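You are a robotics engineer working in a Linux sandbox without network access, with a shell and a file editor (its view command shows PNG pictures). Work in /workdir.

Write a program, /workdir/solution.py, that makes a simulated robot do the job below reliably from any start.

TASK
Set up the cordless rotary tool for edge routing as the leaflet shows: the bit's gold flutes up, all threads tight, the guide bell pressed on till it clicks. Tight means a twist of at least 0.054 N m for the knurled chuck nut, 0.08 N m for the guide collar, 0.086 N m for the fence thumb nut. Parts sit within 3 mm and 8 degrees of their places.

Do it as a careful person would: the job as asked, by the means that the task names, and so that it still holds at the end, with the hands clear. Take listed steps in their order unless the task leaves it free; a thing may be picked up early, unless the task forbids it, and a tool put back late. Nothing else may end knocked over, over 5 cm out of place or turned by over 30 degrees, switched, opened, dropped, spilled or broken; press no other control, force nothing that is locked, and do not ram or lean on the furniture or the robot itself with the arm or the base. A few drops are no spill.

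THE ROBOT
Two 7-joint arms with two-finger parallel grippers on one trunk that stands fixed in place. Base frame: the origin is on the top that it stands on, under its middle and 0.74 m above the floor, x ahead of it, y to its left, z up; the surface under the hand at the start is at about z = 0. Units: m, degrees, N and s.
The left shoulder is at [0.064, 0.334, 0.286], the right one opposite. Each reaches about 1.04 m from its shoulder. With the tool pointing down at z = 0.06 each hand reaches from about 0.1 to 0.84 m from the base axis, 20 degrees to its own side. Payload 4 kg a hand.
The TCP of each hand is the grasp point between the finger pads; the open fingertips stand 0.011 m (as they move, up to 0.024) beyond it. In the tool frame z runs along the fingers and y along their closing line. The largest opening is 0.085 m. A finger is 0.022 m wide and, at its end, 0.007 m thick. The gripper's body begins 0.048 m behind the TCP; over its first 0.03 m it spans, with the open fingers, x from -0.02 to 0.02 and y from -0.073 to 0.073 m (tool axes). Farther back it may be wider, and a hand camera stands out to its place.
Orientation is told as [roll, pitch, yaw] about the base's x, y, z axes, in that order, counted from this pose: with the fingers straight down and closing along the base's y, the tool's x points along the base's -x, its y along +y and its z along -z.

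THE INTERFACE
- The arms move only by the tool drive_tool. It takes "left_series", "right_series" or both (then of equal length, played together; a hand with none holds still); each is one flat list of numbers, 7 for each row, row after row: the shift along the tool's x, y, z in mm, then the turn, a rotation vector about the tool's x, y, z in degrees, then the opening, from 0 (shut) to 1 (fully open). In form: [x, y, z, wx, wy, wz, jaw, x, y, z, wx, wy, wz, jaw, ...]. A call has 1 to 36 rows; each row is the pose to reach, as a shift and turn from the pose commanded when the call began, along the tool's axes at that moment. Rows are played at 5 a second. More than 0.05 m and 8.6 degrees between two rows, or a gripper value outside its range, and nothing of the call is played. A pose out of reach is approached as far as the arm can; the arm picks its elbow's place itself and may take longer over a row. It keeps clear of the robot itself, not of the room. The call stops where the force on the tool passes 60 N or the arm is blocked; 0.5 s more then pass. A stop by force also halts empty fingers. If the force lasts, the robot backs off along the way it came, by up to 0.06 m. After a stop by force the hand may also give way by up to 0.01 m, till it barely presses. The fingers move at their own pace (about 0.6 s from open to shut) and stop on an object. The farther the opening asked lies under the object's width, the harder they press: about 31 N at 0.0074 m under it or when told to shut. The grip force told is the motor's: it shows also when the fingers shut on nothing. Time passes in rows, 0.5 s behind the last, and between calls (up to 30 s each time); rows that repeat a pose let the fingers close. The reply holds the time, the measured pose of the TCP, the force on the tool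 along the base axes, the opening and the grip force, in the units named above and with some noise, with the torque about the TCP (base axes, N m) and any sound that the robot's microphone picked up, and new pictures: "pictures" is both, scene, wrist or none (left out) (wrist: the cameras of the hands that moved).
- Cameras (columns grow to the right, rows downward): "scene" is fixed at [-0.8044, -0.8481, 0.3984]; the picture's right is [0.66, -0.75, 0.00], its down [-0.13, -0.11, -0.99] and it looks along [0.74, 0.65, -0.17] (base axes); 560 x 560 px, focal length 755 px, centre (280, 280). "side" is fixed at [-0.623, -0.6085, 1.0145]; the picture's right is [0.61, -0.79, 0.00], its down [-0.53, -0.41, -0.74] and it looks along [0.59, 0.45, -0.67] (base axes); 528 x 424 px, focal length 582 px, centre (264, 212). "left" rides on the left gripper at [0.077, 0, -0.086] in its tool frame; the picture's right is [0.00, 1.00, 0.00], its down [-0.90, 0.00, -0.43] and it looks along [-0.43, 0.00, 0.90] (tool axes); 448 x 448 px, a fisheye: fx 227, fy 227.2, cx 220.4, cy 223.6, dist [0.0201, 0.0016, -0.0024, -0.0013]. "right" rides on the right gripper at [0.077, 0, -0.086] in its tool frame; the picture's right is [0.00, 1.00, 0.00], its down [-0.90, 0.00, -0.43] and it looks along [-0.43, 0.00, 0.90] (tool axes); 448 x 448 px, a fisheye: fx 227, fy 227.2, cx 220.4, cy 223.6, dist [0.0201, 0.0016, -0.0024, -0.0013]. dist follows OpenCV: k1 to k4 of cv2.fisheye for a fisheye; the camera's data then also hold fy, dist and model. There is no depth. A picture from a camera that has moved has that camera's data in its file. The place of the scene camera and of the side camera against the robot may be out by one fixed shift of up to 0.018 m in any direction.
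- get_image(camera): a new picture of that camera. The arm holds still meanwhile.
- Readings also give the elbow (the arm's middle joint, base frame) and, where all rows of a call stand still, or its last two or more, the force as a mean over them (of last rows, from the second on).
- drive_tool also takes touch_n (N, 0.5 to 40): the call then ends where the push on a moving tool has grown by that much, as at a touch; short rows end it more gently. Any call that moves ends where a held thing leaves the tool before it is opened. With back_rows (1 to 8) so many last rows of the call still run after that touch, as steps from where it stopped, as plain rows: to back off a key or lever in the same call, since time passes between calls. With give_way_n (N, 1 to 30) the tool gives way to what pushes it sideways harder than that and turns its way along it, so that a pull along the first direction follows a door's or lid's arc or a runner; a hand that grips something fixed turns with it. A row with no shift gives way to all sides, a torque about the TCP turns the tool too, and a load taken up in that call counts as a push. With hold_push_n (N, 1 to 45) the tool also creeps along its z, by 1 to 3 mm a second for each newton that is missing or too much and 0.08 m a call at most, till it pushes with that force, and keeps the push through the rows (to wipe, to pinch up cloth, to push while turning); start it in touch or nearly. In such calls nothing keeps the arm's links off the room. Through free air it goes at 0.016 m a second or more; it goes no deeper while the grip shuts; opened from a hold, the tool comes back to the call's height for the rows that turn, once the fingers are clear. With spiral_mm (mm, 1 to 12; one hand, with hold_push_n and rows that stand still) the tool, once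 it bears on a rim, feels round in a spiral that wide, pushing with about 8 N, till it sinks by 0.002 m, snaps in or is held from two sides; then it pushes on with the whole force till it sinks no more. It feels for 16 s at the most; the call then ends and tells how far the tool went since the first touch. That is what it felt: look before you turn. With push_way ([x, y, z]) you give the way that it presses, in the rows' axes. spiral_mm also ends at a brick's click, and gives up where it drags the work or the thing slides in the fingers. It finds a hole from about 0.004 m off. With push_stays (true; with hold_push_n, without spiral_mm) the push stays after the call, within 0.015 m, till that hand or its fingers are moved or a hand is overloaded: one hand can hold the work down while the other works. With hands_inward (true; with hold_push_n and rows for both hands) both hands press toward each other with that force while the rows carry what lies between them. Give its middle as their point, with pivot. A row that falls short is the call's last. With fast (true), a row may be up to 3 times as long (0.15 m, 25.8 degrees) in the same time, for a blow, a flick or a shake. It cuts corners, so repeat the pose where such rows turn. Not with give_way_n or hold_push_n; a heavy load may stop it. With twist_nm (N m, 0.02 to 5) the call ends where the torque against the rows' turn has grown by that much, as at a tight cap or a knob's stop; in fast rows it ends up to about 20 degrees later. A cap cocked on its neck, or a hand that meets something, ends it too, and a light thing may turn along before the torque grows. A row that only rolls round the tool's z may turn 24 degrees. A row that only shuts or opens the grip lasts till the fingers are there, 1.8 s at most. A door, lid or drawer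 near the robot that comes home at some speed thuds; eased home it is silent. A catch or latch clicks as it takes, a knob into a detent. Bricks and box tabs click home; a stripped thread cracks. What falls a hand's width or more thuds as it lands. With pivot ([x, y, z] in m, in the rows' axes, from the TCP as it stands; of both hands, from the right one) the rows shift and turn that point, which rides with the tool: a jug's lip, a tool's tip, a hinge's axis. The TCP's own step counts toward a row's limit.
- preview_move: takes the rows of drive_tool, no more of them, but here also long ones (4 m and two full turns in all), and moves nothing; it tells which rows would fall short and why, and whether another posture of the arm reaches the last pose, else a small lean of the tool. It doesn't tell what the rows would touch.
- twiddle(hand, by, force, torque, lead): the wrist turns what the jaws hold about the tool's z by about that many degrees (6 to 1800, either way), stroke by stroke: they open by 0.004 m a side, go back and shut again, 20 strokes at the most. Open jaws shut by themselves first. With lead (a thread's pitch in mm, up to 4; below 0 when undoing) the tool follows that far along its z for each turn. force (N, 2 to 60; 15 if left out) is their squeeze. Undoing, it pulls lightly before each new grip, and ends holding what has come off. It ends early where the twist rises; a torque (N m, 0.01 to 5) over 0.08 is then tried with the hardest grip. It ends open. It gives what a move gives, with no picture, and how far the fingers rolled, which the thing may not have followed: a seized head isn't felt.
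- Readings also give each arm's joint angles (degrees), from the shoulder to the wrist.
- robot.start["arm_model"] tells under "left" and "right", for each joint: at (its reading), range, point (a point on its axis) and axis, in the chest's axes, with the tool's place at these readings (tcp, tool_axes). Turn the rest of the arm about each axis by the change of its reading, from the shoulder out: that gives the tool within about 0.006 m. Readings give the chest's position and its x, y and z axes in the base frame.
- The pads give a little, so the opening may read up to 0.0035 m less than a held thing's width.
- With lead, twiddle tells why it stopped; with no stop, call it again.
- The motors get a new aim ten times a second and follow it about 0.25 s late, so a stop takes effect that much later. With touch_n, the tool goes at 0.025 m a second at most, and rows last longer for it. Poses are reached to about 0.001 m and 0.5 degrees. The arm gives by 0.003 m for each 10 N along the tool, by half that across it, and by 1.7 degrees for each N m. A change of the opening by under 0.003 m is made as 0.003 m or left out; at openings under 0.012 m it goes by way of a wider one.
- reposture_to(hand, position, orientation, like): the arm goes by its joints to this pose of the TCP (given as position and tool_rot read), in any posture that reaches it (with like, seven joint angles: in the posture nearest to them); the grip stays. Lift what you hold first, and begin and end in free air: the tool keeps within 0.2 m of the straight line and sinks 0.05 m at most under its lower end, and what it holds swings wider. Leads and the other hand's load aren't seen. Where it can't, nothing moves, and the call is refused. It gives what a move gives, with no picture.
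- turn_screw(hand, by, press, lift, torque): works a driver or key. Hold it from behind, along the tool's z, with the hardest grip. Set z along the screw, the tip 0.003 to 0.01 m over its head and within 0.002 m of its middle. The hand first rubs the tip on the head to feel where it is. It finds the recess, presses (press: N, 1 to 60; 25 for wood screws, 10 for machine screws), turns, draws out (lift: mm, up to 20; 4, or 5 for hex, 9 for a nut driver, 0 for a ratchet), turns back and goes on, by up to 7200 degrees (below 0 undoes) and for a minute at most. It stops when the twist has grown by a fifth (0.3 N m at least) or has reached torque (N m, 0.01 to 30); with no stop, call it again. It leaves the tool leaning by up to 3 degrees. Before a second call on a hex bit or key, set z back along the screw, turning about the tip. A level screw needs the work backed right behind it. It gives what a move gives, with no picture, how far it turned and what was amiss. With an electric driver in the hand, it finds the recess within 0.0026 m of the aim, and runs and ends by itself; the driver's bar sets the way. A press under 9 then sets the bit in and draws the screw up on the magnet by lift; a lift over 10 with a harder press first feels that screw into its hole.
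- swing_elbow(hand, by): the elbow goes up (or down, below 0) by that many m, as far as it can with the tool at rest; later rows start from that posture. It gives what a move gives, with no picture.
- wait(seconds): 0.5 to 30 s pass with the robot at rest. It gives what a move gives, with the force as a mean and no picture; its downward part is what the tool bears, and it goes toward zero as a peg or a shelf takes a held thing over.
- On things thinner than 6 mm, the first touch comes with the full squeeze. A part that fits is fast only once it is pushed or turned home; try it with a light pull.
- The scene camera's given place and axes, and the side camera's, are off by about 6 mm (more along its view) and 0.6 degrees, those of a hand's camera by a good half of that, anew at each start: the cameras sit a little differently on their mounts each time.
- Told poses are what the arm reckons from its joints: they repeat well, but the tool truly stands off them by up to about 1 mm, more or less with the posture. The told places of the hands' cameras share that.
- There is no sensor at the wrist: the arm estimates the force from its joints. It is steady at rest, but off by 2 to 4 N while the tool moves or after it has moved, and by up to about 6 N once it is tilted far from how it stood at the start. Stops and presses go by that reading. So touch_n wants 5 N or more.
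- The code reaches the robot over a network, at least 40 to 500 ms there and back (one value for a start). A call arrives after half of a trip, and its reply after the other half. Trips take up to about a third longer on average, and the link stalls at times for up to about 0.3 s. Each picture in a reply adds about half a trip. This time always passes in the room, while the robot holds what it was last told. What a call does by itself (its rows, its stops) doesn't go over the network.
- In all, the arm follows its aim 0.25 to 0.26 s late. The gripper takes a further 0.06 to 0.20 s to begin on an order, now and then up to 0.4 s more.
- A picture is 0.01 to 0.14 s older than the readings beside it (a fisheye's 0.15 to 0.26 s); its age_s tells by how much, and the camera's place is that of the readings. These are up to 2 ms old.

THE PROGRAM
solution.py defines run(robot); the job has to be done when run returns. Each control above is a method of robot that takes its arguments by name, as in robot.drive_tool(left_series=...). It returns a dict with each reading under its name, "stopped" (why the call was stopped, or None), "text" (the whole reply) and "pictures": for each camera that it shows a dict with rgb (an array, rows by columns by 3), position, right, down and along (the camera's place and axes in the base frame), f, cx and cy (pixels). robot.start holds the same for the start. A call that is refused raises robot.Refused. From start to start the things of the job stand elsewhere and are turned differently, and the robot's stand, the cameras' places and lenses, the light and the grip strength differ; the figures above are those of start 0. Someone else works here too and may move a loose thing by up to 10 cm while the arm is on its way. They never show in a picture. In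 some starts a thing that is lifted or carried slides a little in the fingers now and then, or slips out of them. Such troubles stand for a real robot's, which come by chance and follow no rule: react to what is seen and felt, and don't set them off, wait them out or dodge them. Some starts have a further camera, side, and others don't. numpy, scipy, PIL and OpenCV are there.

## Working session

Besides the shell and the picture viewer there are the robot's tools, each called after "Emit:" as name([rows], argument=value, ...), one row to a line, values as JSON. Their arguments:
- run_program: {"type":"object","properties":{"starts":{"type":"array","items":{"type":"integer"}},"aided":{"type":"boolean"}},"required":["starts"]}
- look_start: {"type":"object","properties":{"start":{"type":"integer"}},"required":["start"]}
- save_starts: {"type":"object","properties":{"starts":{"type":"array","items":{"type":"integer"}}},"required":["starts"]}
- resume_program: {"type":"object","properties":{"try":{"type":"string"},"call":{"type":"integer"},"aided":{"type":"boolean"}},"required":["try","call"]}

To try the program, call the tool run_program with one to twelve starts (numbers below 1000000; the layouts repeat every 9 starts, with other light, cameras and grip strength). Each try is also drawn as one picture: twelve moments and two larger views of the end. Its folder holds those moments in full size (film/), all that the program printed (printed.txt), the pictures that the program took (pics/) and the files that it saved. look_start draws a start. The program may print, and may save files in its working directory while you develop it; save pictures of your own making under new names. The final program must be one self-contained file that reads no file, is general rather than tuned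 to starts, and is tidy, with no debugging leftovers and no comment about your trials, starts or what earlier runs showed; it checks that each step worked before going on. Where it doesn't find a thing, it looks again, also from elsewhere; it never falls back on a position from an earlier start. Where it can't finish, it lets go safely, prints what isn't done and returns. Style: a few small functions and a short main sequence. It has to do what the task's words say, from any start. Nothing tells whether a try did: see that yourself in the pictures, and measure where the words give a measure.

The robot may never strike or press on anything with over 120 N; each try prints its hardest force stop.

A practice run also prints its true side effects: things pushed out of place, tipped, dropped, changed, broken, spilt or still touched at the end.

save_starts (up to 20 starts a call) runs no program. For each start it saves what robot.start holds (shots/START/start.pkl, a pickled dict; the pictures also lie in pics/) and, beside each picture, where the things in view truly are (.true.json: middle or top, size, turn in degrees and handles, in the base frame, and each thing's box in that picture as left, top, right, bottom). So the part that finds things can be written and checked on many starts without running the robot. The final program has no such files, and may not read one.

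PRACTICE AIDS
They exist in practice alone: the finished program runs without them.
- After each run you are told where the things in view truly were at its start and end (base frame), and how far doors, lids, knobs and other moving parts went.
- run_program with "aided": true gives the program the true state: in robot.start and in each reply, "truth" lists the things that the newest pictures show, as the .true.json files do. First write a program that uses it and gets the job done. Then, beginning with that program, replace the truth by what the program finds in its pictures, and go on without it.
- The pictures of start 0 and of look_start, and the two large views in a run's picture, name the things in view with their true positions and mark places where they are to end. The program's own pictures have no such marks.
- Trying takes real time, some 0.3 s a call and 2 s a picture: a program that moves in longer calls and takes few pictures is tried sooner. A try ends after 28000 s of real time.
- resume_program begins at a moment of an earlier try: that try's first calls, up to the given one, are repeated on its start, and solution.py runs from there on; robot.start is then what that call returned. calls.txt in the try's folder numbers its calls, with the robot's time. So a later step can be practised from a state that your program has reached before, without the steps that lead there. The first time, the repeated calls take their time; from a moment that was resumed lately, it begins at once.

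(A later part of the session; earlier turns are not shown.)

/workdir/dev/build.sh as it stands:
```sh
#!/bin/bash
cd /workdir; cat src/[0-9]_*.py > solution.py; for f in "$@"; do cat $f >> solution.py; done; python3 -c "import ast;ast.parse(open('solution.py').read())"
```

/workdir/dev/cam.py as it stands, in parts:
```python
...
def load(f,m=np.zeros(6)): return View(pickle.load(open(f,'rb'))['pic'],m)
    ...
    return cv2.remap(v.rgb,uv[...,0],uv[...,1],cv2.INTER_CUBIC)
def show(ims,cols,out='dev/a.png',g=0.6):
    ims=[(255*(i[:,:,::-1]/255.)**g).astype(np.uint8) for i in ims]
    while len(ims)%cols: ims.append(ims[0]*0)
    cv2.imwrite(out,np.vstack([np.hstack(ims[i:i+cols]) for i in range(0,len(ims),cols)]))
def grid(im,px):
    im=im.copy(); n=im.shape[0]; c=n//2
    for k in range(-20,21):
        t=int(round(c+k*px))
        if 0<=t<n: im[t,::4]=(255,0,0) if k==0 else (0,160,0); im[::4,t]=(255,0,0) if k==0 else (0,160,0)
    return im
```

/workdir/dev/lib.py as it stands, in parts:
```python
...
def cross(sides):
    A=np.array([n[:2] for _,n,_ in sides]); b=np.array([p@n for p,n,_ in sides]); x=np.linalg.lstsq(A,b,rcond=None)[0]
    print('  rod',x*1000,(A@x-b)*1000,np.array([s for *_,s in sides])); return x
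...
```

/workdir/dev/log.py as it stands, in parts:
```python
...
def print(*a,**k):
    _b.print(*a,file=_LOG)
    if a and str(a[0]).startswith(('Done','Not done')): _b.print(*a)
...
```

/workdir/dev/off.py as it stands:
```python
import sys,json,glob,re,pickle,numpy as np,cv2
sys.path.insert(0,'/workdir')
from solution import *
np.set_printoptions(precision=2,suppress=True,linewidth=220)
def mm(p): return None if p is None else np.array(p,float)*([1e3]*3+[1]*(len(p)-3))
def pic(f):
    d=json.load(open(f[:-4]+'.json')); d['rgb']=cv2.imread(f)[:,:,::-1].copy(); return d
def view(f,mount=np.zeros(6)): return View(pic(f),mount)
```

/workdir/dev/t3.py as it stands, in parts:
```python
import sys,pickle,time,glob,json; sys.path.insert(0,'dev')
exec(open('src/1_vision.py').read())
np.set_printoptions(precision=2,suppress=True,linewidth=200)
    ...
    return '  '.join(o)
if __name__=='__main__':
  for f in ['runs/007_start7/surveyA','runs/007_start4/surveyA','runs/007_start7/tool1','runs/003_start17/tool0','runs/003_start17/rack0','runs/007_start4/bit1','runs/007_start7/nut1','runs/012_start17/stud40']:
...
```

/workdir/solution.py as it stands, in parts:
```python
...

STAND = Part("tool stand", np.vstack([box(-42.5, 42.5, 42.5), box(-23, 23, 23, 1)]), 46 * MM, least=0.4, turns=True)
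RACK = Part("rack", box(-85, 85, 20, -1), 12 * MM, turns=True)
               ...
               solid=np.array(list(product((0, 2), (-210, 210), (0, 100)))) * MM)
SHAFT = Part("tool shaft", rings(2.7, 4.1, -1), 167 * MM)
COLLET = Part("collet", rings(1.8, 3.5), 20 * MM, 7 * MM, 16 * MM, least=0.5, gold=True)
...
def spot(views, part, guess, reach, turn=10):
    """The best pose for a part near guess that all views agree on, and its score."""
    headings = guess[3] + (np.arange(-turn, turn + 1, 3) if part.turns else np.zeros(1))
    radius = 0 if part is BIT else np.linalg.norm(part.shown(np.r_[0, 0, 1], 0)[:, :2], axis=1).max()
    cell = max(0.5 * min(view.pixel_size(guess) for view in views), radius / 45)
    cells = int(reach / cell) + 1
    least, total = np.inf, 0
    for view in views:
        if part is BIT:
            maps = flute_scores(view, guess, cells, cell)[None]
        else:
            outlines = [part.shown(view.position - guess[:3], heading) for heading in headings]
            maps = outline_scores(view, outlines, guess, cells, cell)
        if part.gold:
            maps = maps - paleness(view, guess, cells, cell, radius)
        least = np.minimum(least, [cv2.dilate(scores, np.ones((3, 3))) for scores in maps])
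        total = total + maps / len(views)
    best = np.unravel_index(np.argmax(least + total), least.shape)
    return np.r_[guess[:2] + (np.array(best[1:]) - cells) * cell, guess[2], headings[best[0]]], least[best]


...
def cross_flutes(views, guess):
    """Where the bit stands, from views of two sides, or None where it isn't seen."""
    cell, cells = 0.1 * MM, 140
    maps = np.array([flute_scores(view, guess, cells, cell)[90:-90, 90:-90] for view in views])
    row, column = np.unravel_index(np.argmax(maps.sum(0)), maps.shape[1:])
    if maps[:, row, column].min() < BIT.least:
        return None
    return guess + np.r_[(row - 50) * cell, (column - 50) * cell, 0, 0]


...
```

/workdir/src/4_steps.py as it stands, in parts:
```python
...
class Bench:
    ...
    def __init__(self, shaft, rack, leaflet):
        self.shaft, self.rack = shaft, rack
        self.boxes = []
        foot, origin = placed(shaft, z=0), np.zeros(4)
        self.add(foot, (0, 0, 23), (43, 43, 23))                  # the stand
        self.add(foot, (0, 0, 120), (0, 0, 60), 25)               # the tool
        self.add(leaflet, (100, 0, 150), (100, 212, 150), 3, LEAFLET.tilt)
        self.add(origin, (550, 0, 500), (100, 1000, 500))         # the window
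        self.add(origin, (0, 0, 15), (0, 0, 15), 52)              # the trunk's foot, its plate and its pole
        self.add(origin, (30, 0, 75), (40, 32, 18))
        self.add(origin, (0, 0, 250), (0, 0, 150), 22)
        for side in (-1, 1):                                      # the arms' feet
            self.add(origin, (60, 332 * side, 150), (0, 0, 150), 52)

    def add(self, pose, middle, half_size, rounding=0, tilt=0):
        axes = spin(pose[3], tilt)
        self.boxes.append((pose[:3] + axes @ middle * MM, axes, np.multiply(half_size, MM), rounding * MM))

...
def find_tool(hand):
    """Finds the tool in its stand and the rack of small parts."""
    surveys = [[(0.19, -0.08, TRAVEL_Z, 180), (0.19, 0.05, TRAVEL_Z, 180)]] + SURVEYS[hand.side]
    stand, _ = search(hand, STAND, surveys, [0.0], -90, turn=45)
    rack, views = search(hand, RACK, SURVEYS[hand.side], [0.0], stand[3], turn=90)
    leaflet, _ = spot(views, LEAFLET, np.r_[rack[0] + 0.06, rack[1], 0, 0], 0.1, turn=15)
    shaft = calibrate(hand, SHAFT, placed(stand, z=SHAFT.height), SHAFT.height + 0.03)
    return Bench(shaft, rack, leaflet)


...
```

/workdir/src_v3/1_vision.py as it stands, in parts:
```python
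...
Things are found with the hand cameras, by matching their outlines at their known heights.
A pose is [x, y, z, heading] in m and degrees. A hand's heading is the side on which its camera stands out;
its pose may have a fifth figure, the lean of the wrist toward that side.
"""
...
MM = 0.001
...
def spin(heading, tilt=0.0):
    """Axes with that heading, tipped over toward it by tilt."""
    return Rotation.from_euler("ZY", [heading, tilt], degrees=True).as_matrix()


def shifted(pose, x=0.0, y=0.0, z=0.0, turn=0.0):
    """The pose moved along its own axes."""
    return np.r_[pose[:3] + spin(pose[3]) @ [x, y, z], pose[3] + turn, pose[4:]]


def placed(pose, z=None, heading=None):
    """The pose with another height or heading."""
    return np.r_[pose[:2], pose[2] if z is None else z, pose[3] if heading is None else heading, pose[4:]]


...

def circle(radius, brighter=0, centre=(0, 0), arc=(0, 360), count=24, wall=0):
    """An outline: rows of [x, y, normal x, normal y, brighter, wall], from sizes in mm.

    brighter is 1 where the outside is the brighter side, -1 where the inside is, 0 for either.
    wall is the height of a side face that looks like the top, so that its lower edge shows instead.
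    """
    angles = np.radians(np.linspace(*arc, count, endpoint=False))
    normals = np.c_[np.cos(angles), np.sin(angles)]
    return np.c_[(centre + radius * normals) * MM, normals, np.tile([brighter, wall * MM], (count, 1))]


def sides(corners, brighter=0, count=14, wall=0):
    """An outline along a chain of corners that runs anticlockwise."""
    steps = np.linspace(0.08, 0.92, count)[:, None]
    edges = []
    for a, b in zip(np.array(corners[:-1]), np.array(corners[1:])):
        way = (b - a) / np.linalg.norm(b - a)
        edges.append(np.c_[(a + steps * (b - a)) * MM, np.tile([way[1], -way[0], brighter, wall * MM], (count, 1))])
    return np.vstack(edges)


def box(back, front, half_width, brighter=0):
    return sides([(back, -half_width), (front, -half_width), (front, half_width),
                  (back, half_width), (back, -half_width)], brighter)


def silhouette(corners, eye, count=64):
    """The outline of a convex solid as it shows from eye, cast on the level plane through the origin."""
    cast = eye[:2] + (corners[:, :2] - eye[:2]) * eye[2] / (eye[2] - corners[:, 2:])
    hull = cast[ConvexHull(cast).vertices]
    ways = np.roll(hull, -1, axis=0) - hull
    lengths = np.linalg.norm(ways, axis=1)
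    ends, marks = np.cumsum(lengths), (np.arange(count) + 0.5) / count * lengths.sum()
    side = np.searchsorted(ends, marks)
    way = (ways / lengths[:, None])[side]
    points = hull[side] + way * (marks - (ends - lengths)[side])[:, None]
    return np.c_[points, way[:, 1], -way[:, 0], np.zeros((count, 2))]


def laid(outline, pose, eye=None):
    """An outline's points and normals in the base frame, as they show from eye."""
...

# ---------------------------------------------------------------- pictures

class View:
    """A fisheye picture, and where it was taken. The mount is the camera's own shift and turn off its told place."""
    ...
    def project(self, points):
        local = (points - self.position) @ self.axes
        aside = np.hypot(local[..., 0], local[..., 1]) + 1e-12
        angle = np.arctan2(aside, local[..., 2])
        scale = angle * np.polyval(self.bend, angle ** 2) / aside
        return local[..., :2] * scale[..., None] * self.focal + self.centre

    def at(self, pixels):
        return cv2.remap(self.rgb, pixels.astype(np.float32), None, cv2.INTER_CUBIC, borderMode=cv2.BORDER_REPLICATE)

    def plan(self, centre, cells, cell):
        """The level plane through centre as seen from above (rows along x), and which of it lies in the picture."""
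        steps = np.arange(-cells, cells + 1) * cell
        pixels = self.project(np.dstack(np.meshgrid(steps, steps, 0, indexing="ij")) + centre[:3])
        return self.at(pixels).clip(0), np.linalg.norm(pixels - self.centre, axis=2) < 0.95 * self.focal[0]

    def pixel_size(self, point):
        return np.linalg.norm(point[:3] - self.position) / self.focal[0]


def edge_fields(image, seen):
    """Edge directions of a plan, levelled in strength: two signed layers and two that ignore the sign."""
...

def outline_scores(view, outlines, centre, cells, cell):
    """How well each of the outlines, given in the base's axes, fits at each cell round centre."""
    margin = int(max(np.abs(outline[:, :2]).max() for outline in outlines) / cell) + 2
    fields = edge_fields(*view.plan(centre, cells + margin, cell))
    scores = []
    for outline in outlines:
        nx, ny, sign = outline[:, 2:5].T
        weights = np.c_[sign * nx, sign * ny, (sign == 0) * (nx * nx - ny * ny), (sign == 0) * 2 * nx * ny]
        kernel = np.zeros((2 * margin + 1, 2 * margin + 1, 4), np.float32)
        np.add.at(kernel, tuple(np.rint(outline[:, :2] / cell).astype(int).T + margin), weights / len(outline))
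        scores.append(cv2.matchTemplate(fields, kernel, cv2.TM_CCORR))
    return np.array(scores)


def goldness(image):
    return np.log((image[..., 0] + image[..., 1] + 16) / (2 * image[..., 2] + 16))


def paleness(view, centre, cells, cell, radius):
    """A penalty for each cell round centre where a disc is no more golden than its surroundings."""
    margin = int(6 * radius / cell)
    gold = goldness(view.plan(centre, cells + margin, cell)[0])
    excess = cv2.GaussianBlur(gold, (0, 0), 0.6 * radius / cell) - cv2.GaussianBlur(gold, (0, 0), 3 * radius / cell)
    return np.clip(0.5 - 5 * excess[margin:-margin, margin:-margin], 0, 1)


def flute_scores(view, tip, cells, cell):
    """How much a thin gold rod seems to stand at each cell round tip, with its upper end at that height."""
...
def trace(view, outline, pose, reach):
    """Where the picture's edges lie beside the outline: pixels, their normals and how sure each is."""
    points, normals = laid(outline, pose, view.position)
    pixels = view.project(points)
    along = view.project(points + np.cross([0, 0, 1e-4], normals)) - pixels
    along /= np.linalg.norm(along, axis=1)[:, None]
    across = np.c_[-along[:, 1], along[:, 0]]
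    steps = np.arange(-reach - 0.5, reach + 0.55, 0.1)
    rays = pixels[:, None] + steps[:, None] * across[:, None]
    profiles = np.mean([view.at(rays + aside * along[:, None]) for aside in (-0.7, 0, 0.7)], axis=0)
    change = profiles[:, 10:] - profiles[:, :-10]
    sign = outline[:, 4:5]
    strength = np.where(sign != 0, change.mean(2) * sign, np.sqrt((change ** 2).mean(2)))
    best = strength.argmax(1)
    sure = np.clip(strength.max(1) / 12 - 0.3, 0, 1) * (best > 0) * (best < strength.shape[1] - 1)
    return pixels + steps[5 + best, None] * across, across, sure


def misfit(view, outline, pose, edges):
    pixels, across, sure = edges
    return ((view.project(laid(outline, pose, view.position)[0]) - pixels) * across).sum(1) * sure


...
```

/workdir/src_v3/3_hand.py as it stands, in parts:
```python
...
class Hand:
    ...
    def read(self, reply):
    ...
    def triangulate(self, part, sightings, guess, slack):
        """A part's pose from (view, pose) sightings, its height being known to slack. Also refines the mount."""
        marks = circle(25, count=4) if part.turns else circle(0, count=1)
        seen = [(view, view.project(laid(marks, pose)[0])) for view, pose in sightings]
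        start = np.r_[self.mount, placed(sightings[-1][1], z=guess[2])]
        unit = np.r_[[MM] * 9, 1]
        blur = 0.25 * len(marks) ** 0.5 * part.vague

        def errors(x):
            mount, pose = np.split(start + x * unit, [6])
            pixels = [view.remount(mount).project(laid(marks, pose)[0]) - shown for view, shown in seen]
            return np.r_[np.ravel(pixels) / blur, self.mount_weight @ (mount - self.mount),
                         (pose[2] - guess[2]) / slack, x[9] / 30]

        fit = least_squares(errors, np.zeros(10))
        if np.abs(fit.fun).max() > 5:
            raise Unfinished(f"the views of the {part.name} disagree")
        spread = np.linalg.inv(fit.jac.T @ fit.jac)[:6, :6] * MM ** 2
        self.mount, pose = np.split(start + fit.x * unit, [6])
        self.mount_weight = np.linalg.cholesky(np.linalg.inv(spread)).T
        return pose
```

```bash
cd /workdir && cat > dev/drops.py <<'E'
import sys; sys.path.insert(0,'/workdir/dev')
from off import *
def drops(pattern='runs/03[1-9]_start*/drop_*.pkl'):
    for f in sorted(glob.glob(pattern)):
        d=pickle.load(open(f,'rb')); d['f']=f
        if d['truth']: yield d
def crop(pic,c,half,size=170,mount=np.zeros(6)):
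    v=View(pic,mount); p=v.project(np.array(c)); r=half/v.pixel_size(np.array(c))
    g=np.dstack(np.meshgrid(np.linspace(-r,r,size),np.linspace(-r,r,size)))+p
    return (255*(v.at(g).clip(0,255)/255)**0.6).astype(np.uint8)[:,:,::-1].copy()
if __name__=='__main__':
    ims=[]
    for d in drops():
        t=d['truth']
        if t['tilt']<10: continue
        half=0.07 if 'bell' in d['part'] else 0.045 if d['part'] in('bit','fence') else 0.02
        for s in d['close'][:2] or d['after']:
            im=crop(s[0],t['centre'],half,140); cv2.putText(im,'%s %d %d'%(d['f'].split('/')[1][-1],t['tilt'],t['yaw']),(2,12),0,0.4,(0,0,255),1); ims.append(im)
    while len(ims)%8: ims.append(ims[0]*0)
    cv2.imwrite('dev/a.png',np.vstack([np.hstack(ims[i:i+8]) for i in range(0,len(ims),8)]))
E
dev/build.sh; python3 dev/drops.py
```

```text
(no output)
```

View /workdir/dev/a.png

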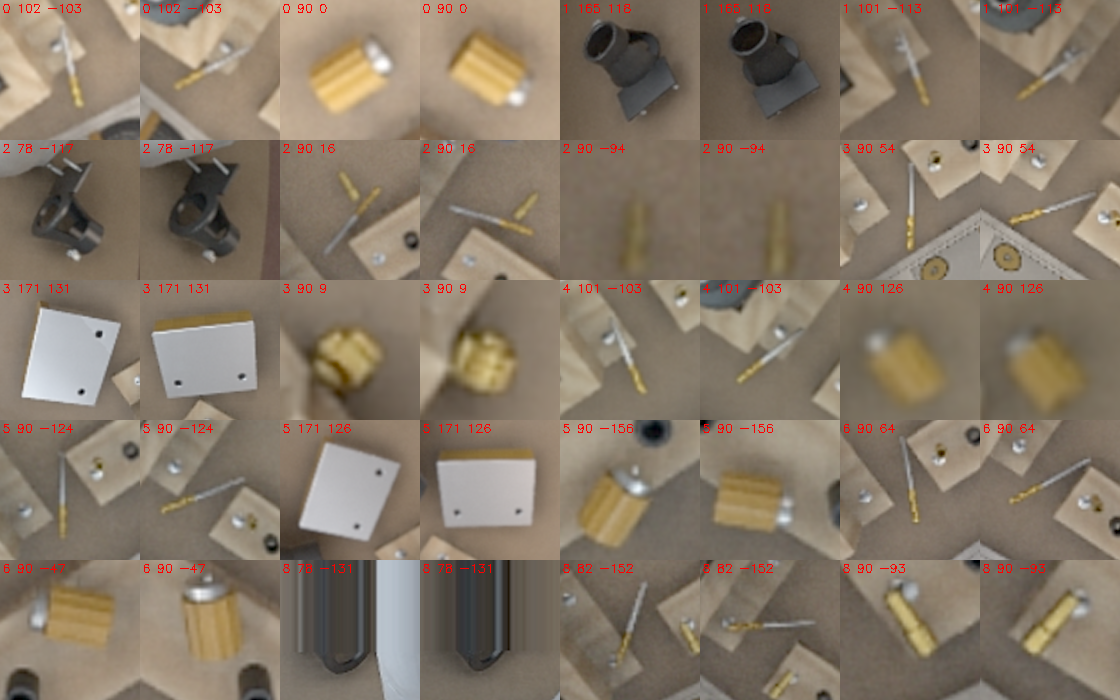

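```bash
cd /workdir && for s in 37 24; do echo "== $s"; grep -n -A26 "plan guide bell" runs/028_start$s/log.txt | head -30 | grep -v spot | cut -c1-170; done; grep -h "TRUE in hand guide bell" runs/028_start*/log.txt | cut -c1-100
```

```text
== 37
123:  plan guide bell [ 168.79 -222.56   55.    -69.      0.  ] [-104.0, -34.0]
126-  tri guide bell [ 165.08 -211.55   53.23  -68.62] guess [ 164.67 -211.82   53.    -69.  ] mount [ 0.39  1.27 -5.43] [0.14 0.01 0.11] each [ 165.44 -210.46   51.81  -
128-  shows #317 guide bell True [ 165.08 -211.55   53.23  -68.62] [0.0684, 0.0853]
129-  settle #320 [ 169.27 -222.26   55.23  -68.62    0.  ] miss [ 0.23 -0.04 -0.23] q [ 76  49  -6  80   6  51 -14]
130-  shut 0.0577
131-    TRUE in hand guide bell [ 1.95  0.22 19.1 ] tilt 0 yaw -0.37783076307948704 w 0.0577
133-  shows #324 guide bell True [ 165.32 -210.26   83.03  -68.62] [0.0577, 0.0853]
134-    TRUE in hand guide bell [ 2.24 -0.26 21.6 ] tilt 2 yaw 0.0 w 0.0577
136-  shows #330 guide bell False [125.68 -49.18 283.55 -90.  ] [0.0577, 0.0853]
137-Trying again: the guide bell has slid in the fingers.
138-  settle #335 [ 169.31 -222.37   85.3   -68.62    0.  ] miss [-0.01  0.27 -0.2 ] q [ 75  47  -7  78   6  55 -14]
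139-    ! #336 t=592 l [ 169.9 -223.3   63.2] [2.1, -0.6, 1.5] w 0.0577 stopped in row 20 (left hand): touch
140-  lower [ 169.9 -223.3   63.2] [2.1, -0.6, 1.5] top [ 165.7  -212.48   61.07  -68.62]
141-    TRUE moved guide bell [ 179. -247.   26.] yaw -69.0 tilt 52
145-Trying again: the guide bell is nowhere to be seen.
149-Trying again: the guide bell is nowhere to be seen.
== 24
123:  plan guide bell [ 227.96 -225.63   55.   -114.      0.  ] [-149.0, -79.0]
126-  tri guide bell [ 231.89 -215.6    53.45 -113.92] guess [ 232.64 -215.13   53.   -114.  ] mount [-0.34  2.65 -0.3 ] [-0.    0.04  0.26] each [ 232.61 -215.44   52.62
128-  shows #310 guide bell True [ 231.89 -215.6    53.45 -113.92] [0.0683, 0.085]
129-  settle #315 [ 227.23 -226.11   55.45 -113.92    0.  ] miss [ 0.07 -0.29 -0.45] q [ 66  52 -14  74  14  55  32]
130-  shut 0.0577
131-    TRUE in hand guide bell [ 2.   -0.11 19.1 ] tilt 0 yaw -0.08034420798060182 w 0.0577
133-  shows #319 guide bell True [ 231.58 -215.54   83.55 -113.92] [0.0577, 0.085]
134-    TRUE in hand guide bell [ 3.86  0.33 26.11] tilt 9 yaw 0.0 w 0.0577
136-  shows #325 guide bell False [123.46 -48.42 283.51 -90.  ] [0.0577, 0.085]
137-Trying again: the guide bell has slid in the fingers.
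138-    ! #329 t=691 l [ 223.8 -225.4   86.2] [0.3, 1.3, 2.1] w 0.0 heard: thud | stopped in row 7 (left hand): the held thing left the tool; the commanded pose is now th
139-  SHORT [ 227.16 -226.28   85.02 -113.92    0.  ] [ 223.8 -225.4   86.2] [66.2, 49.6, -14.0, 73.6, 12.4, 58.5, 32.1]
140-  settle #332 [ 227.16 -226.28   85.02 -113.92    0.  ] miss [ 0.14  0.08 -0.62] q [ 66  50 -14  73  12  59  32]
141-    ! #333 t=699 l [ 227.7 -227.    65.5] [-0.2, 1.4, 4.2] w 0.0 stopped in row 17 (left hand): touch
142-  lower [ 227.7 -227.    65.5] [-0.2, 1.4, 4.2] top [ 232.45 -216.33   63.95 -113.92]
143-    TRUE moved guide bell [ 208. -252.   26.] yaw -85.0 tilt 78
147-Trying again: the guide bell is nowhere to be seen.
    TRUE in hand guide bell [ 1.93  0.78 19.7 ] tilt 0 yaw 0.30753539488821957 w 0.0576
    TRUE in hand guide bell [ 1.93  0.32 18.8 ] tilt 0 yaw 0.0 w 0.0576
    TRUE in hand guide bell [ 1.7   0.02 20.4 ] tilt 0 yaw -0.09440023315585222 w 0.0575
    TRUE in hand guide bell [ 2.11  0.68 20.3 ] tilt 0 yaw 0.0 w 0.0575
    TRUE in hand guide bell [ 1.47  0.31 20.1 ] tilt 0 yaw 0.11801606683030741 w 0.0577
    TRUE in hand guide bell [ 1.23  0.6  20.7 ] tilt 0 yaw 0.0 w 0.0577
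    TRUE in hand guide bell [ 2.   -0.11 19.1 ] tilt 0 yaw -0.08034420798060182 w 0.0577
    TRUE in hand guide bell [ 3.86  0.33 26.11] tilt 9 yaw 0.0 w 0.0577
    TRUE in hand guide bell [ 1.79 -0.5  21.6 ] tilt 0 yaw -0.5442378863496629 w 0.0578
    TRUE in hand guide bell [ 1.75  0.12 21.31] tilt 0 yaw 0.0 w 0.0578
    TRUE in hand guide bell [ 3.18 -0.48 21.7 ] tilt 0 yaw -0.045990203215410475 w 0.0577
    TRUE in hand guide bell [ 2.92 -0.38 22.01] tilt 0 yaw 0.0 w 0.0577
    TRUE in hand guide bell [ 1.95  0.22 19.1 ] tilt 0 yaw -0.37783076307948704 w 0.0577
    TRUE in hand guide bell [ 2.24 -0.26 21.6 ] tilt 2 yaw 0.0 w 0.0577
    TRUE in hand guide bell [ 1.02 -0.06 20.7 ] tilt 0 yaw -0.17449476143906395 w 0.0575
    TRUE in hand guide bell [ 1.72 -0.61 21.31] tilt 0 yaw 0.0 w 0.0575
    TRUE in hand guide bell [ 2.31 -0.32 22.21] tilt 0 yaw 0.16981410639033356 w 0.0576
    TRUE in hand guide bell [ 1.96  0.18 21.9 ] tilt 0 yaw 0.0 w 0.0576
    TRUE in hand guide bell [ 2.05 -0.14 21.31] tilt 0 yaw 0.08831296716840598 w 0.0578
    TRUE in hand guide bell [ 1.44 -0.47 22.2 ] tilt 0 yaw 0.0 w 0.0578
    TRUE in hand guide bell [ 2.37  0.39 21.41] tilt 0 yaw -0.16625373184126602 w 0.0576
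    TRUE in hand guide bell [ 2.29  0.51 20.41] tilt 0 yaw 0.0 w 0.0576
```

```bash
cd /workdir && python3 - <<'E'
import glob,re,numpy as np
rows={}
for f in sorted(glob.glob('runs/028_start*/log.txt')+glob.glob('runs/031_start*/log.txt')):
    for l in open(f):
        m=re.match(r'\s+TRUE in hand (.*) \[(.*)\] tilt (\d+) yaw (\S+) w (\S+)',l)
        if m: rows.setdefault(m[1],[]).append((f.split('/')[1],np.array(m[2].split(),float),int(m[3]),float(m[5])))
for k,v in rows.items():
    med=np.median([x[1] for x in v],axis=0); print(k,len(v),med)
    for f,p,t,w in v:
        if t>=2 or abs(p[0]-med[0])>1.6 or abs(p[2]-med[2])>2.6: print('   ',f,np.round(p-med,1),t,w)
E
```

```text
collet 35 [1.00e-02 2.00e-02 2.63e+01]
    031_start1 [ 2.1 -1.   2.2] 1 0.0068
fluted trimming bit 31 [ 0.04  0.   21.2 ]
    028_start25 [ 0.2 -0.  11.9] 1 0.0026
    028_start25 [ 0.4 -0.2 11.6] 1 0.0026
knurled chuck nut 29 [-2.40e-01 -2.00e-02  2.04e+01]
    028_start39 [ 1.  -0.1  2.9] 0 0.0149
    031_start1 [ 3.  -1.6  1.5] 1 0.0149
guide collar 30 [ 0.05  0.17 19.8 ]
    031_start1 [ 2.2 -1.8  1. ] 0 0.0296
guide bell 25 [ 1.95 -0.06 21.31]
    028_start24 [1.9 0.4 4.8] 9 0.0577
    028_start37 [ 0.3 -0.2  0.3] 2 0.0577
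edge fence 23 [-0.57 -0.25 13.3 ]
    028_start25 [-0.5  0.   1.1] 3 0.0581
    028_start38 [-1.6 -0.2  0.1] 0 0.058
fence thumb nut 58 [-2.000e-02 -2.000e-01  2.015e+01]
    028_start20 [ 0.1 -0.1 -3.3] 0 0.0148
    028_start20 [ -0.6 -40.4  27.1] 0 0.016
    028_start21 [ -0.4 -39.7  27. ] 0 0.0147
    028_start22 [-42.   -5.2  29.6] 0 0.0148
    028_start22 [  0.6 -39.7  25.6] 0 0.0156
    028_start25 [ -0.5 -40.4  26.4] 0 0.0155
    028_start35 [  0. -40.  28.] 0 0.0155
    028_start38 [ -2.3 -41.2  27.2] 0 0.0155
    028_start39 [  0.1 -40.3  26.8] 0 0.0149
    028_start41 [-25.  -37.8  29.5] 0 0.0148
    028_start41 [ -2.4 -39.6  26.5] 0 0.016
    028_start42 [  0.3 -40.6  26.5] 0 0.0148
    031_start4 [-38.2 -15.8  31.2] 0 0.0151
    031_start5 [-24.4 -36.4  30.1] 0 0.0149
```

```bash
cd /workdir && python3 - <<'E'
import sys; sys.path.insert(0,'dev')
from drops import *
ims=[]
# fallen bells in the last survey pictures, and side views of an upright one
for run,c in (('031_start0',(155,-207,26)),('031_start3',(117,-203,26)),('031_start5',(223,-160,26)),('028_start37',(179,-247,26)),('028_start24',(208,-252,26))):
    fs=sorted(glob.glob('runs/%s/pics/*_left.png'%run),key=lambda f:int(f.split('/')[-1].split('_')[0]))
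    for f in fs[-6:-4] if run.startswith('028') else fs[-2:]:
        ims.append(crop(pic(f),np.array(c)/1e3,0.065,220))
for d in drops():
    if 'bell' in d['part'] and d['truth']['tilt']>10 and 'start8' not in d['f']:
        for s in (d['close'] or d['after'])[:1]: ims.append(crop(s[0],d['truth']['centre'],0.065,220))
ims.append(crop(pic('runs/031_start0/pics/402_left.png'),np.array([.162,-.203,.036]),0.06,220))
ims.append(crop(pic('start0/pics/000_left.png'),np.array([.162,-.203,.036]),0.06,220))
ims.append(crop(pic('runs/031_start0/pics/399_left.png'),np.array([.162,-.203,.036]),0.06,220))
while len(ims)%5: ims.append(ims[0]*0)
cv2.imwrite('dev/a.png',np.vstack([np.hstack(ims[i:i+5]) for i in range(0,len(ims),5)]))
E
```

```text
(no output)
```

View /workdir/dev/a.png

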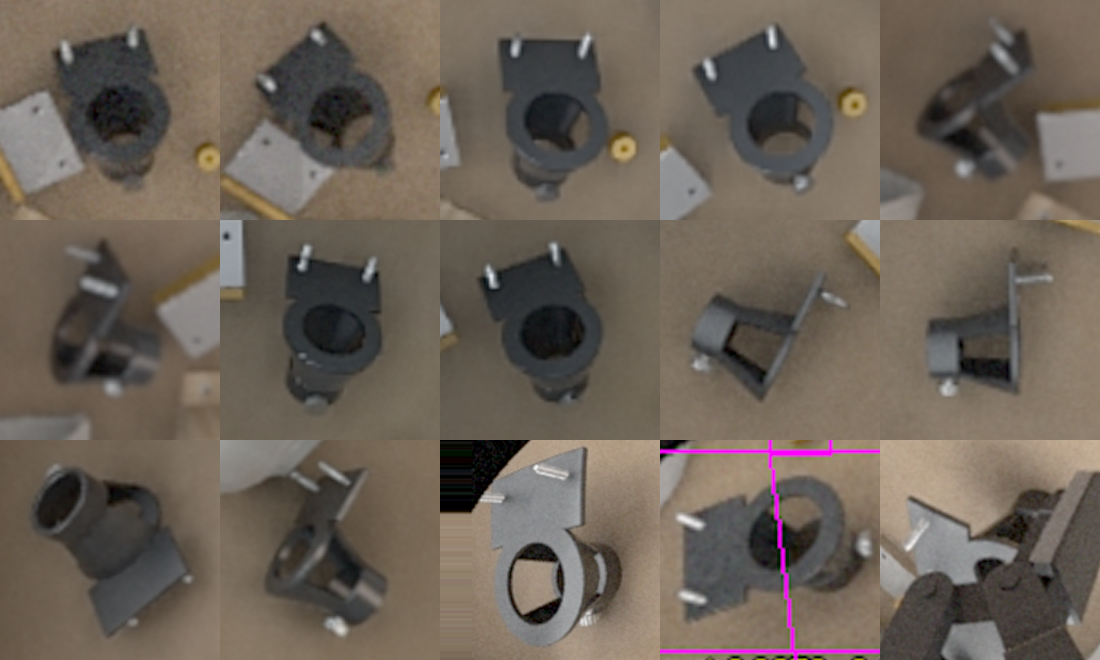

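```bash
cd /workdir && python3 - <<'E'
p='src/1_vision.py'; s=open(p).read()
a=s.index('def circle('); b=s.index('# ---------------------------------------------------------------- pictures')
s=s[:a]+'''def circle(radius, brighter=0, centre=(0, 0), arc=(0, 360), count=24, wall=0):
    """An outline: rows of [x, y, z, the way on in x, y, z, brighter, wall], anticlockwise, from sizes in mm.

    brighter is 1 where the outside is the brighter side, -1 where the inside is, 0 for either.
    wall is the height of a side face that looks like the top, so that its lower edge shows instead.
    """
    angles = np.radians(np.linspace(*arc, count, endpoint=False))
    return np.array([((centre[0] + radius * x) * MM, (centre[1] + radius * y) * MM, 0, -y, x, 0, brighter, wall * MM)
                     for x, y in zip(np.cos(angles), np.sin(angles))])


def sides(corners, brighter=0, count=14, wall=0):
    """An outline along a chain of corners."""
    corners = np.array([(x, y, 0) for x, y in corners]) * MM
    return np.array([(*a + step * (b - a), *(b - a) / np.linalg.norm(b - a), brighter, wall * MM)
                     for a, b in zip(corners, corners[1:]) for step in np.linspace(0.08, 0.92, count)])


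def box(back, front, half_width, brighter=0):
    return sides([(back, -half_width), (front, -half_width), (front, half_width),
                  (back, half_width), (back, -half_width)], brighter)


def drum(radius, bottom, top, top_radius=None):
    """Corners of a round solid, from sizes in mm."""
    return np.vstack([circle(radius)[:, :3] + [0, 0, bottom * MM],
                      circle(top_radius or radius)[:, :3] + [0, 0, top * MM]])


def block(xs, ys, zs):
    return np.array(list(product(xs, ys, zs))) * MM


def silhouette(corners, eye, count=48):
    """The outline of a convex solid as it shows from eye."""
    rays = (corners - eye) @ np.linalg.svd([corners.mean(0) - eye])[2].T
    hull = corners[ConvexHull(rays[:, 1:] / rays[:, :1]).vertices]
    ways = np.roll(hull, -1, axis=0) - hull
    lengths = np.linalg.norm(ways, axis=1)
    ends, marks = np.cumsum(lengths), (np.arange(count) + 0.5) / count * lengths.sum()
    side = np.searchsorted(ends, marks)
    way = (ways / lengths[:, None])[side]
    return np.c_[hull[side] + way * (marks - (ends - lengths)[side])[:, None], way, np.zeros((count, 2))]


def laid(outline, pose, on=0.0):
    """An outline's points in the base frame, each taken on along its way by so much."""
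    return (outline[:, :3] + on * outline[:, 3:6]) @ spin(*pose[3:]).T + pose[:3]


def cast(outline, pose, eye):
    """An outline cast from eye on the level plane through the pose: rows of [x, y, outward x, outward y, brighter]."""
    rays = np.array([laid(outline, pose, on) - eye for on in (0, 0.1 * MM)])
    points, ahead = (eye - pose[:3] + rays * (pose[2] - eye[2]) / rays[..., 2:])[..., :2]
    way = (ahead - points) / np.linalg.norm(ahead - points, axis=1)[:, None]
    return np.c_[points, way[:, 1], -way[:, 0], outline[:, 6]]


'''+s[b:]
a=s.index('def outline_scores('); b=s.index('def goldness(')
s=s[:a]+'''def outline_scores(fields, shape, margin, cell):
    """How well a cast outline fits the edge fields at each cell that lies margin cells inside them."""
    nx, ny, sign = shape[:, 2:].T
    weights = np.c_[sign * nx, sign * ny, (sign == 0) * (nx * nx - ny * ny), (sign == 0) * 2 * nx * ny]
    kernel = np.zeros((2 * margin + 1, 2 * margin + 1, 4), np.float32)
    np.add.at(kernel, tuple(np.rint(shape[:, :2] / cell).astype(int).T + margin), weights / len(shape))
    return cv2.matchTemplate(fields, kernel, cv2.TM_CCORR)


'''+s[b:]
s=s.replace('''    points, normals = laid(outline, pose, view.position)
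    pixels = view.project(points)
    along = view.project(points + np.cross([0, 0, 1e-4], normals)) - pixels
''','''    pixels = view.project(laid(outline, pose))
    along = view.project(laid(outline, pose, 0.1 * MM)) - pixels
''').replace("sign = outline[:, 4:5]","sign = outline[:, 6:7]")
s=s.replace("view.project(laid(outline, pose, view.position)[0])","view.project(laid(outline, pose))")
s=s.replace('''        steps = np.arange(-cells, cells + 1) * cell
        pixels = self.project(np.dstack(np.meshgrid(steps, steps, 0, indexing="ij")) + centre[:3])
''','''        pixels = self.project(grid(centre, cells, cell))
''')
s=s.replace('''def circle(radius''','''def grid(centre, cells, cell):
    """Points of the level plane round centre, in rows along x."""
    steps = np.arange(-cells, cells + 1) * cell
    return np.dstack(np.meshgrid(steps, steps, 0, indexing="ij")) + centre[:3]


def circle(radius''')
s=s.replace('as seen from above (rows along x), and','as seen from above, and')
s=s.replace('''A pose is [x, y, z, heading] in m and degrees. A hand's heading is the side on which its camera stands out;
its pose may have a fifth figure, the lean of the wrist toward that side.''','''A pose is [x, y, z, heading] in m and degrees; a fifth figure tells how far the thing leans toward its heading.
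A hand's heading is the side on which its camera stands out.''')
open(p,'w').write(s)
p='src/3_hand.py'; s=open(p).read()
s=s.replace("view.project(laid(marks, pose)[0])","view.project(laid(marks, pose))").replace("project(laid(marks, pose)[0])","project(laid(marks, pose))")
open(p,'w').write(s)
E
cat > src/2_parts.py <<'E'


# ---------------------------------------------------------------- the parts

@dataclass(eq=False)
class Part:
    name: str
    outline: object       # of its top face; the bit has none and is told by its flutes
    height: float         # of that face above its foot
    width: float = 0.0    # between the fingers
    reach: float = 0.0    # height of the TCP above that face when gripping
    least: float = 0.6    # score from which it counts as seen
    turns: bool = False   # whether its heading matters
    gold: float = 0.0     # radius of a golden patch round its origin
    vague: float = 1.0    # how much less exactly than a plain ring its outline is found
    ahead: float = 0.0    # how far it is gripped from the middle of that face, along its heading
    solids: tuple = ()    # convex pieces, where it is told by their silhouettes instead

    def edges(self, pose, eye):
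        """The outline that shows from eye when the part has that pose."""
        eye = (eye - pose[:3]) @ spin(*pose[3:])
        if self.solids:
            return np.vstack([silhouette(solid, eye) for solid in self.solids])
        outline = self.outline.copy()
        outline[:, 2] -= outline[:, 7] * (np.cross(eye - outline[:, :3], outline[:, 3:6])[:, 2] > 0)
        return outline


def rings(hole, rim, brighter=0):
    return np.vstack([circle(hole, 1), circle(rim, brighter)])


STAND = Part("tool stand", np.vstack([box(-42.5, 42.5, 42.5), box(-23, 23, 23, 1)]), 46 * MM, least=0.4, turns=True)
RACK = Part("rack", box(-85, 85, 20, -1), 12 * MM, turns=True)
LEAFLET = Part("leaflet", None, 0.0, turns=True, solids=(block((0, 2), (-210, 210), (0, 100)),))
SHAFT = Part("tool shaft", rings(2.7, 4.1, -1), 167 * MM)
COLLET = Part("collet", rings(1.8, 3.5), 20 * MM, 7 * MM, 16 * MM, least=0.5, gold=3.5 * MM)
BIT = Part("bit", None, 58 * MM, 3.2 * MM, -8 * MM, least=0.2)
CHUCK_NUT = Part("chuck nut", rings(1.7, 5.9), 22 * MM, 15 * MM, 8 * MM)
CHUCK_TOP = replace(CHUCK_NUT, outline=circle(5.9, -1, count=36))
COLLAR = Part("guide collar", rings(10, 13.6), 33 * MM, 30 * MM, 3 * MM, least=0.5)
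BELL = Part("guide bell", np.vstack([circle(29, arc=(55, 310), count=32, wall=3), circle(19, count=32),
                                     sides([(21, -29), (56, -29), (56, 29), (21, 29)], wall=3)]),
            53 * MM, 58 * MM, -3 * MM, least=0.52, turns=True, vague=2, ahead=11.5 * MM)
FENCE = Part("fence", np.vstack([circle(2.45, 1, (13, side), count=12) for side in (-20, 20)] + [box(-19, 24, 29, -1)]),
             10 * MM, 58 * MM, 11 * MM, turns=True)
FENCE_TOP = replace(FENCE, outline=box(-19, 24, 29, -1), vague=8)
THUMB_NUT = Part("thumb nut", rings(2, 7.6), 14 * MM, 16 * MM, 12.5 * MM, gold=7.6 * MM)


def score_maps(view, part, poses, cells, cell):
    """For each of the poses, which differ in heading, how well the part fits at each cell round it."""
    if part is BIT:
        yield flute_scores(view, poses[0], cells, cell)
        return
    shapes = [cast(part.edges(pose, view.position), pose, view.position) for pose in poses]
    margin = int(np.abs(np.vstack(shapes)[:, :2]).max() / cell) + 2
    fields = edge_fields(*view.plan(poses[0], cells + margin, cell))
    penalty = paleness(view, poses[0], cells, cell, part.gold) if part.gold else 0
    for shape in shapes:
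        yield outline_scores(fields, shape, margin, cell) - penalty


def spot(views, part, guess, reach, turn=10, allowed=None):
    """The best pose for a part near guess that all views agree on, and its score."""
    poses = [shifted(guess, turn=by) for by in (np.arange(-turn, turn + 1, 3) if part.turns else [0])]
    size = 0 if part is BIT else np.linalg.norm(np.vstack(part.solids or [part.outline])[:, :3], axis=1).max()
    cell = max(0.5 * min(view.pixel_size(guess) for view in views), size / 45)
    cells = int(reach / cell) + 1
    points = grid(guess, cells, cell)
    barred = 10 * ~allowed(points) if allowed else 0
    finds = []
    for pose, *maps in zip(poses, *(score_maps(view, part, poses, cells, cell) for view in views)):
        least = np.min([cv2.dilate(scores, np.ones((3, 3))) for scores in maps], axis=0) - barred
        merit = least + np.mean(maps, axis=0)
        best = np.unravel_index(np.argmax(merit), merit.shape)
        finds.append((merit[best], np.r_[points[best], pose[3:]], least[best]))
    return max(finds, key=lambda find: find[0])[1:]


def fit_edges(views, part, pose, free):
    """The pose that fits the part's edges best, changed only in the ways that the rows of free give."""
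    for search in (2.5, 1.8, 1.3):
        outlines = [part.edges(pose, view.position) for view in views]
        traces = [(view, outline, trace(view, outline, pose, search)) for view, outline in zip(views, outlines)]
        step = least_squares(lambda x: np.hstack([misfit(*traced, pose + x @ free) for traced in traces]),
                             np.zeros(len(free)), loss="cauchy", f_scale=0.4).x
        pose = pose + step @ free
    return pose


def sight(view, part, guess, reach):
    """A part's pose as one close view shows it, or None where it isn't seen. Glare may hide its colour there."""
    pose, score = spot([view], replace(part, gold=0), guess, reach)
    if score < part.least:
        return None
    return fit_edges([view], part, pose, np.diag([MM, MM, MM, 1])[:4 if part.turns else 2])


def sight_held(view, part, guess):
    """The pose of a flat part that may have slid and tipped between the fingers, or None where it isn't seen."""
    slides = [np.r_[placed(guess, guess[2] - drop * MM), tilt] for drop in range(0, 13, 3) for tilt in range(-15, 16, 5)]
    pose, score = max((spot([view], part, slide, 8 * MM, turn=0) for slide in slides), key=lambda find: find[1])
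    return fit_edges([view], part, pose, np.diag([MM, MM, MM, 1, 1])) if score >= part.least else None


def cross_flutes(views, guess):
    """Where the bit stands, from views of two sides, or None where it isn't seen."""
    cell, cells = 0.1 * MM, 140
    maps = np.array([flute_scores(view, guess, cells, cell)[90:-90, 90:-90] for view in views])
    row, column = np.unravel_index(np.argmax(maps.sum(0)), maps.shape[1:])
    if maps[:, row, column].min() < BIT.least:
        return None
    return guess + np.r_[(row - 50) * cell, (column - 50) * cell, 0, 0]
E
python3 - <<'E'
p='/workdir/src/1_vision.py'; s=open(p).read()
s=s.replace("def misfit(view, outline, pose, edges):","def misfit(view, outline, edges, pose):")
open(p,'w').write(s)
p='/workdir/src/4_steps.py'; s=open(p).read()
s=s.replace("3, LEAFLET.tilt)","3, leaflet[4])").replace("rack[1], 0, 0], 0.1, turn=15)","rack[1], 0, 0, 27], 0.1, turn=15)")
open(p,'w').write(s)
E
dev/build.sh; grep -h "flutes" runs/028_start*/log.txt | head -3; grep -h "spot.* bit " runs/028_start*/log.txt runs/031*/log.txt| awk '{print $NF}' | sort | tr '\n' ' '
cat > dev/t4.py <<'E'
import sys; sys.path.insert(0,'/workdir/dev')
from off import *
import time
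def arr(s): return np.array(s.split(),float)
for d in sorted(glob.glob('runs/028_start*')):
    pics={f:json.load(open(f[:-4]+'.json')) for f in glob.glob(d+'/pics/*_left.png')}
    mount=None; true=None
    for l in open(d+'/log.txt'):
        m=re.search(r'tri .*mount \[(.*?)\] \[(.*?)\]',l)
        if m: mount=np.r_[arr(m[1])/1e3,np.radians(arr(m[2]))]
        m=re.search(r'TRUE in hand (guide bell|edge fence) \[(.*?)\] tilt (\d+)',l)
        if m: true=(arr(m[2]),m[3]); continue
        m=re.search(r'shows #\d+ (guide bell|fence) (\w+) \[(.*?)\]',l)
        if m and true:
            part=BELL if 'bell' in m[1] else FENCE; g=arr(m[3]); g[:3]/=1e3
            cam=shifted(g,x=0.077-part.ahead,z=0.086+(0.002 if part is BELL else 0.011))[:3]
            f=min(pics,key=lambda f:np.linalg.norm(pics[f]['position']-cam))
            t=time.time(); r=sight_held(view(f,mount),part,g)
            print(d[-2:],m[1][-5:],m[2][0],None if r is None else np.r_[(r[:3]-g[:3])@spin(g[3])*1e3,r[3]-g[3],r[4]].round(1),'true',*true,'%.1fs'%(time.time()-t))
            true=None
E
python3 dev/t4.py
```

```text
    flutes [155.13 130.07  70.   180.  ] guess [155.33 130.07  70.   180.  ]
    flutes [124.59 -49.51 212.   -90.  ] guess [125.19 -49.61 212.   -90.  ]
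    flutes [155.18 129.5   70.   180.  ] guess [155.18 129.3   70.   180.  ]
0.08 0.10 0.10 0.12 0.13 0.14 0.14 0.14 0.14 0.17 0.17 0.17 0.18 0.18 0.21 0.26 0.26 0.29 0.30 0.30 0.30 0.31 0.31 0.33 0.33 0.34 0.34 0.34 0.36 0.37 0.37 0.38 0.41 0.41 20  bell T [ 0.2  0.1  0.8 -0.5  0.8] true [ 1.93  0.78 19.7 ] 0 0.2s
20  bell T None true [ 1.93  0.32 18.8 ] 0 0.1s
20 fence T [ 0.2  0.1  0.8  0.  -1.1] true [-0.61  0.22 13.1 ] 0 0.2s
20 fence T [-0.   0.3  0.3 -0.2 -1.1] true [-0.37  0.26 12.7 ] 0 0.2s
21  bell T [-0.1 -0.2  0.6  0.   0.3] true [ 1.7   0.02 20.4 ] 0 0.2s
21  bell T None true [ 2.11  0.68 20.3 ] 0 0.1s
21 fence T [ 0.5 -0.2  0.3 -0.2 -1.3] true [-0.51 -0.17 13.  ] 0 0.2s
21 fence T [ 0.5  0.   0.6  0.4 -1.4] true [-0.8  -0.06 13.1 ] 0 0.2s
22  bell T [-0.5 -0.1 -0.1 -0.2  0.4] true [ 1.47  0.31 20.1 ] 0 0.2s
22  bell T None true [ 1.23  0.6  20.7 ] 0 0.2s
22 fence T [-0.1 -0.2  0.1  0.1 -0.7] true [-0.57 -0.25 13.3 ] 0 0.2s
22 fence T [ 0.  -0.1  0.2  0.  -0.8] true [-0.5  -0.25 12.9 ] 0 0.2s
24  bell T [-0.8 -0.2 -0.1 -0.   0.4] true [ 2.   -0.11 19.1 ] 0 0.2s
24  bell F None true [ 3.86  0.33 26.11] 9 0.1s
25  bell T [-0.1 -0.5  0.6 -0.1  0.5] true [ 1.79 -0.5  21.6 ] 0 0.2s
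25  bell T None true [ 1.75  0.12 21.31] 0 0.2s
25 fence T [ 0.4  0.2  0.6 -0.1 -0.8] true [-0.97 -0.51 13.3 ] 0 0.2s
25 fence T [ 0.2 -0.2 -0.7 -0.6 -2.9] true [-1.03 -0.24 14.4 ] 3 0.2s
35  bell T [-0.6  0.3 -0.7  0.   1.2] true [ 3.18 -0.48 21.7 ] 0 0.2s
35  bell T None true [ 2.92 -0.38 22.01] 0 0.2s
35 fence T [-0.1  0.6  0.3 -0.3 -0.7] true [-0.08 -0.97 14.2 ] 0 0.2s
35 fence T [-0.1  0.5 -0.4 -0.3 -1.1] true [ 0.15 -0.55 14.9 ] 0 0.2s
37  bell T [-2.   0.4 -1.7 -0.4  0.1] true [ 1.95  0.22 19.1 ] 0 0.2s
37  bell F None true [ 2.24 -0.26 21.6 ] 2 0.2s
38  bell T [ 1.   1.   1.6 -0.1  0.2] true [ 1.02 -0.06 20.7 ] 0 0.2s
38  bell T None true [ 1.72 -0.61 21.31] 0 0.2s
38 fence T [ 0.1  0.7  1.1 -0.  -1.5] true [-1.84 -0.41 12.4 ] 0 0.2s
38 fence T [ 0.2  1.2  1.3 -0.2 -1.7] true [-2.2  -0.49 13.4 ] 0 0.2s
39  bell T [-1.4  0.5 -1.3  0.6  0.5] true [ 2.31 -0.32 22.21] 0 0.2s
39  bell T None true [ 1.96  0.18 21.9 ] 0 0.1s
39 fence T [-0.6  0.5 -1.  -0.1 -0.4] true [ 0.58 -0.53 13.8 ] 0 0.2s
39 fence T [-0.5  0.4 -1.2 -0.4 -1.1] true [ 0.75 -0.43 13.7 ] 0 0.1s
41  bell T [-1.1 -0.2 -0.8  0.1 -0.2] true [ 2.05 -0.14 21.31] 0 0.1s
41  bell T None true [ 1.44 -0.47 22.2 ] 0 0.1s
41 fence T [-0.4 -0.3  0.5  0.3 -1.6] true [-0.06 -0.51 13.1 ] 0 0.2s
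41 fence T [-0.4 -0.5  0.3  0.2 -1.6] true [-1.12  0.26 13.8 ] 0 0.2s
42  bell T [-0.2  0.   0.1  0.   0.5] true [ 2.37  0.39 21.41] 0 0.2s
42  bell T None true [ 2.29  0.51 20.41] 0 0.1s
42 fence T [ 0.4  0.6  0.4 -0.3 -1.1] true [-0.61 -0.03 13.  ] 0 0.2s
42 fence T [ 0.4  0.1  0.5  0.  -1.3] true [-0.92  0.05 12.6 ] 0 0.2s
```

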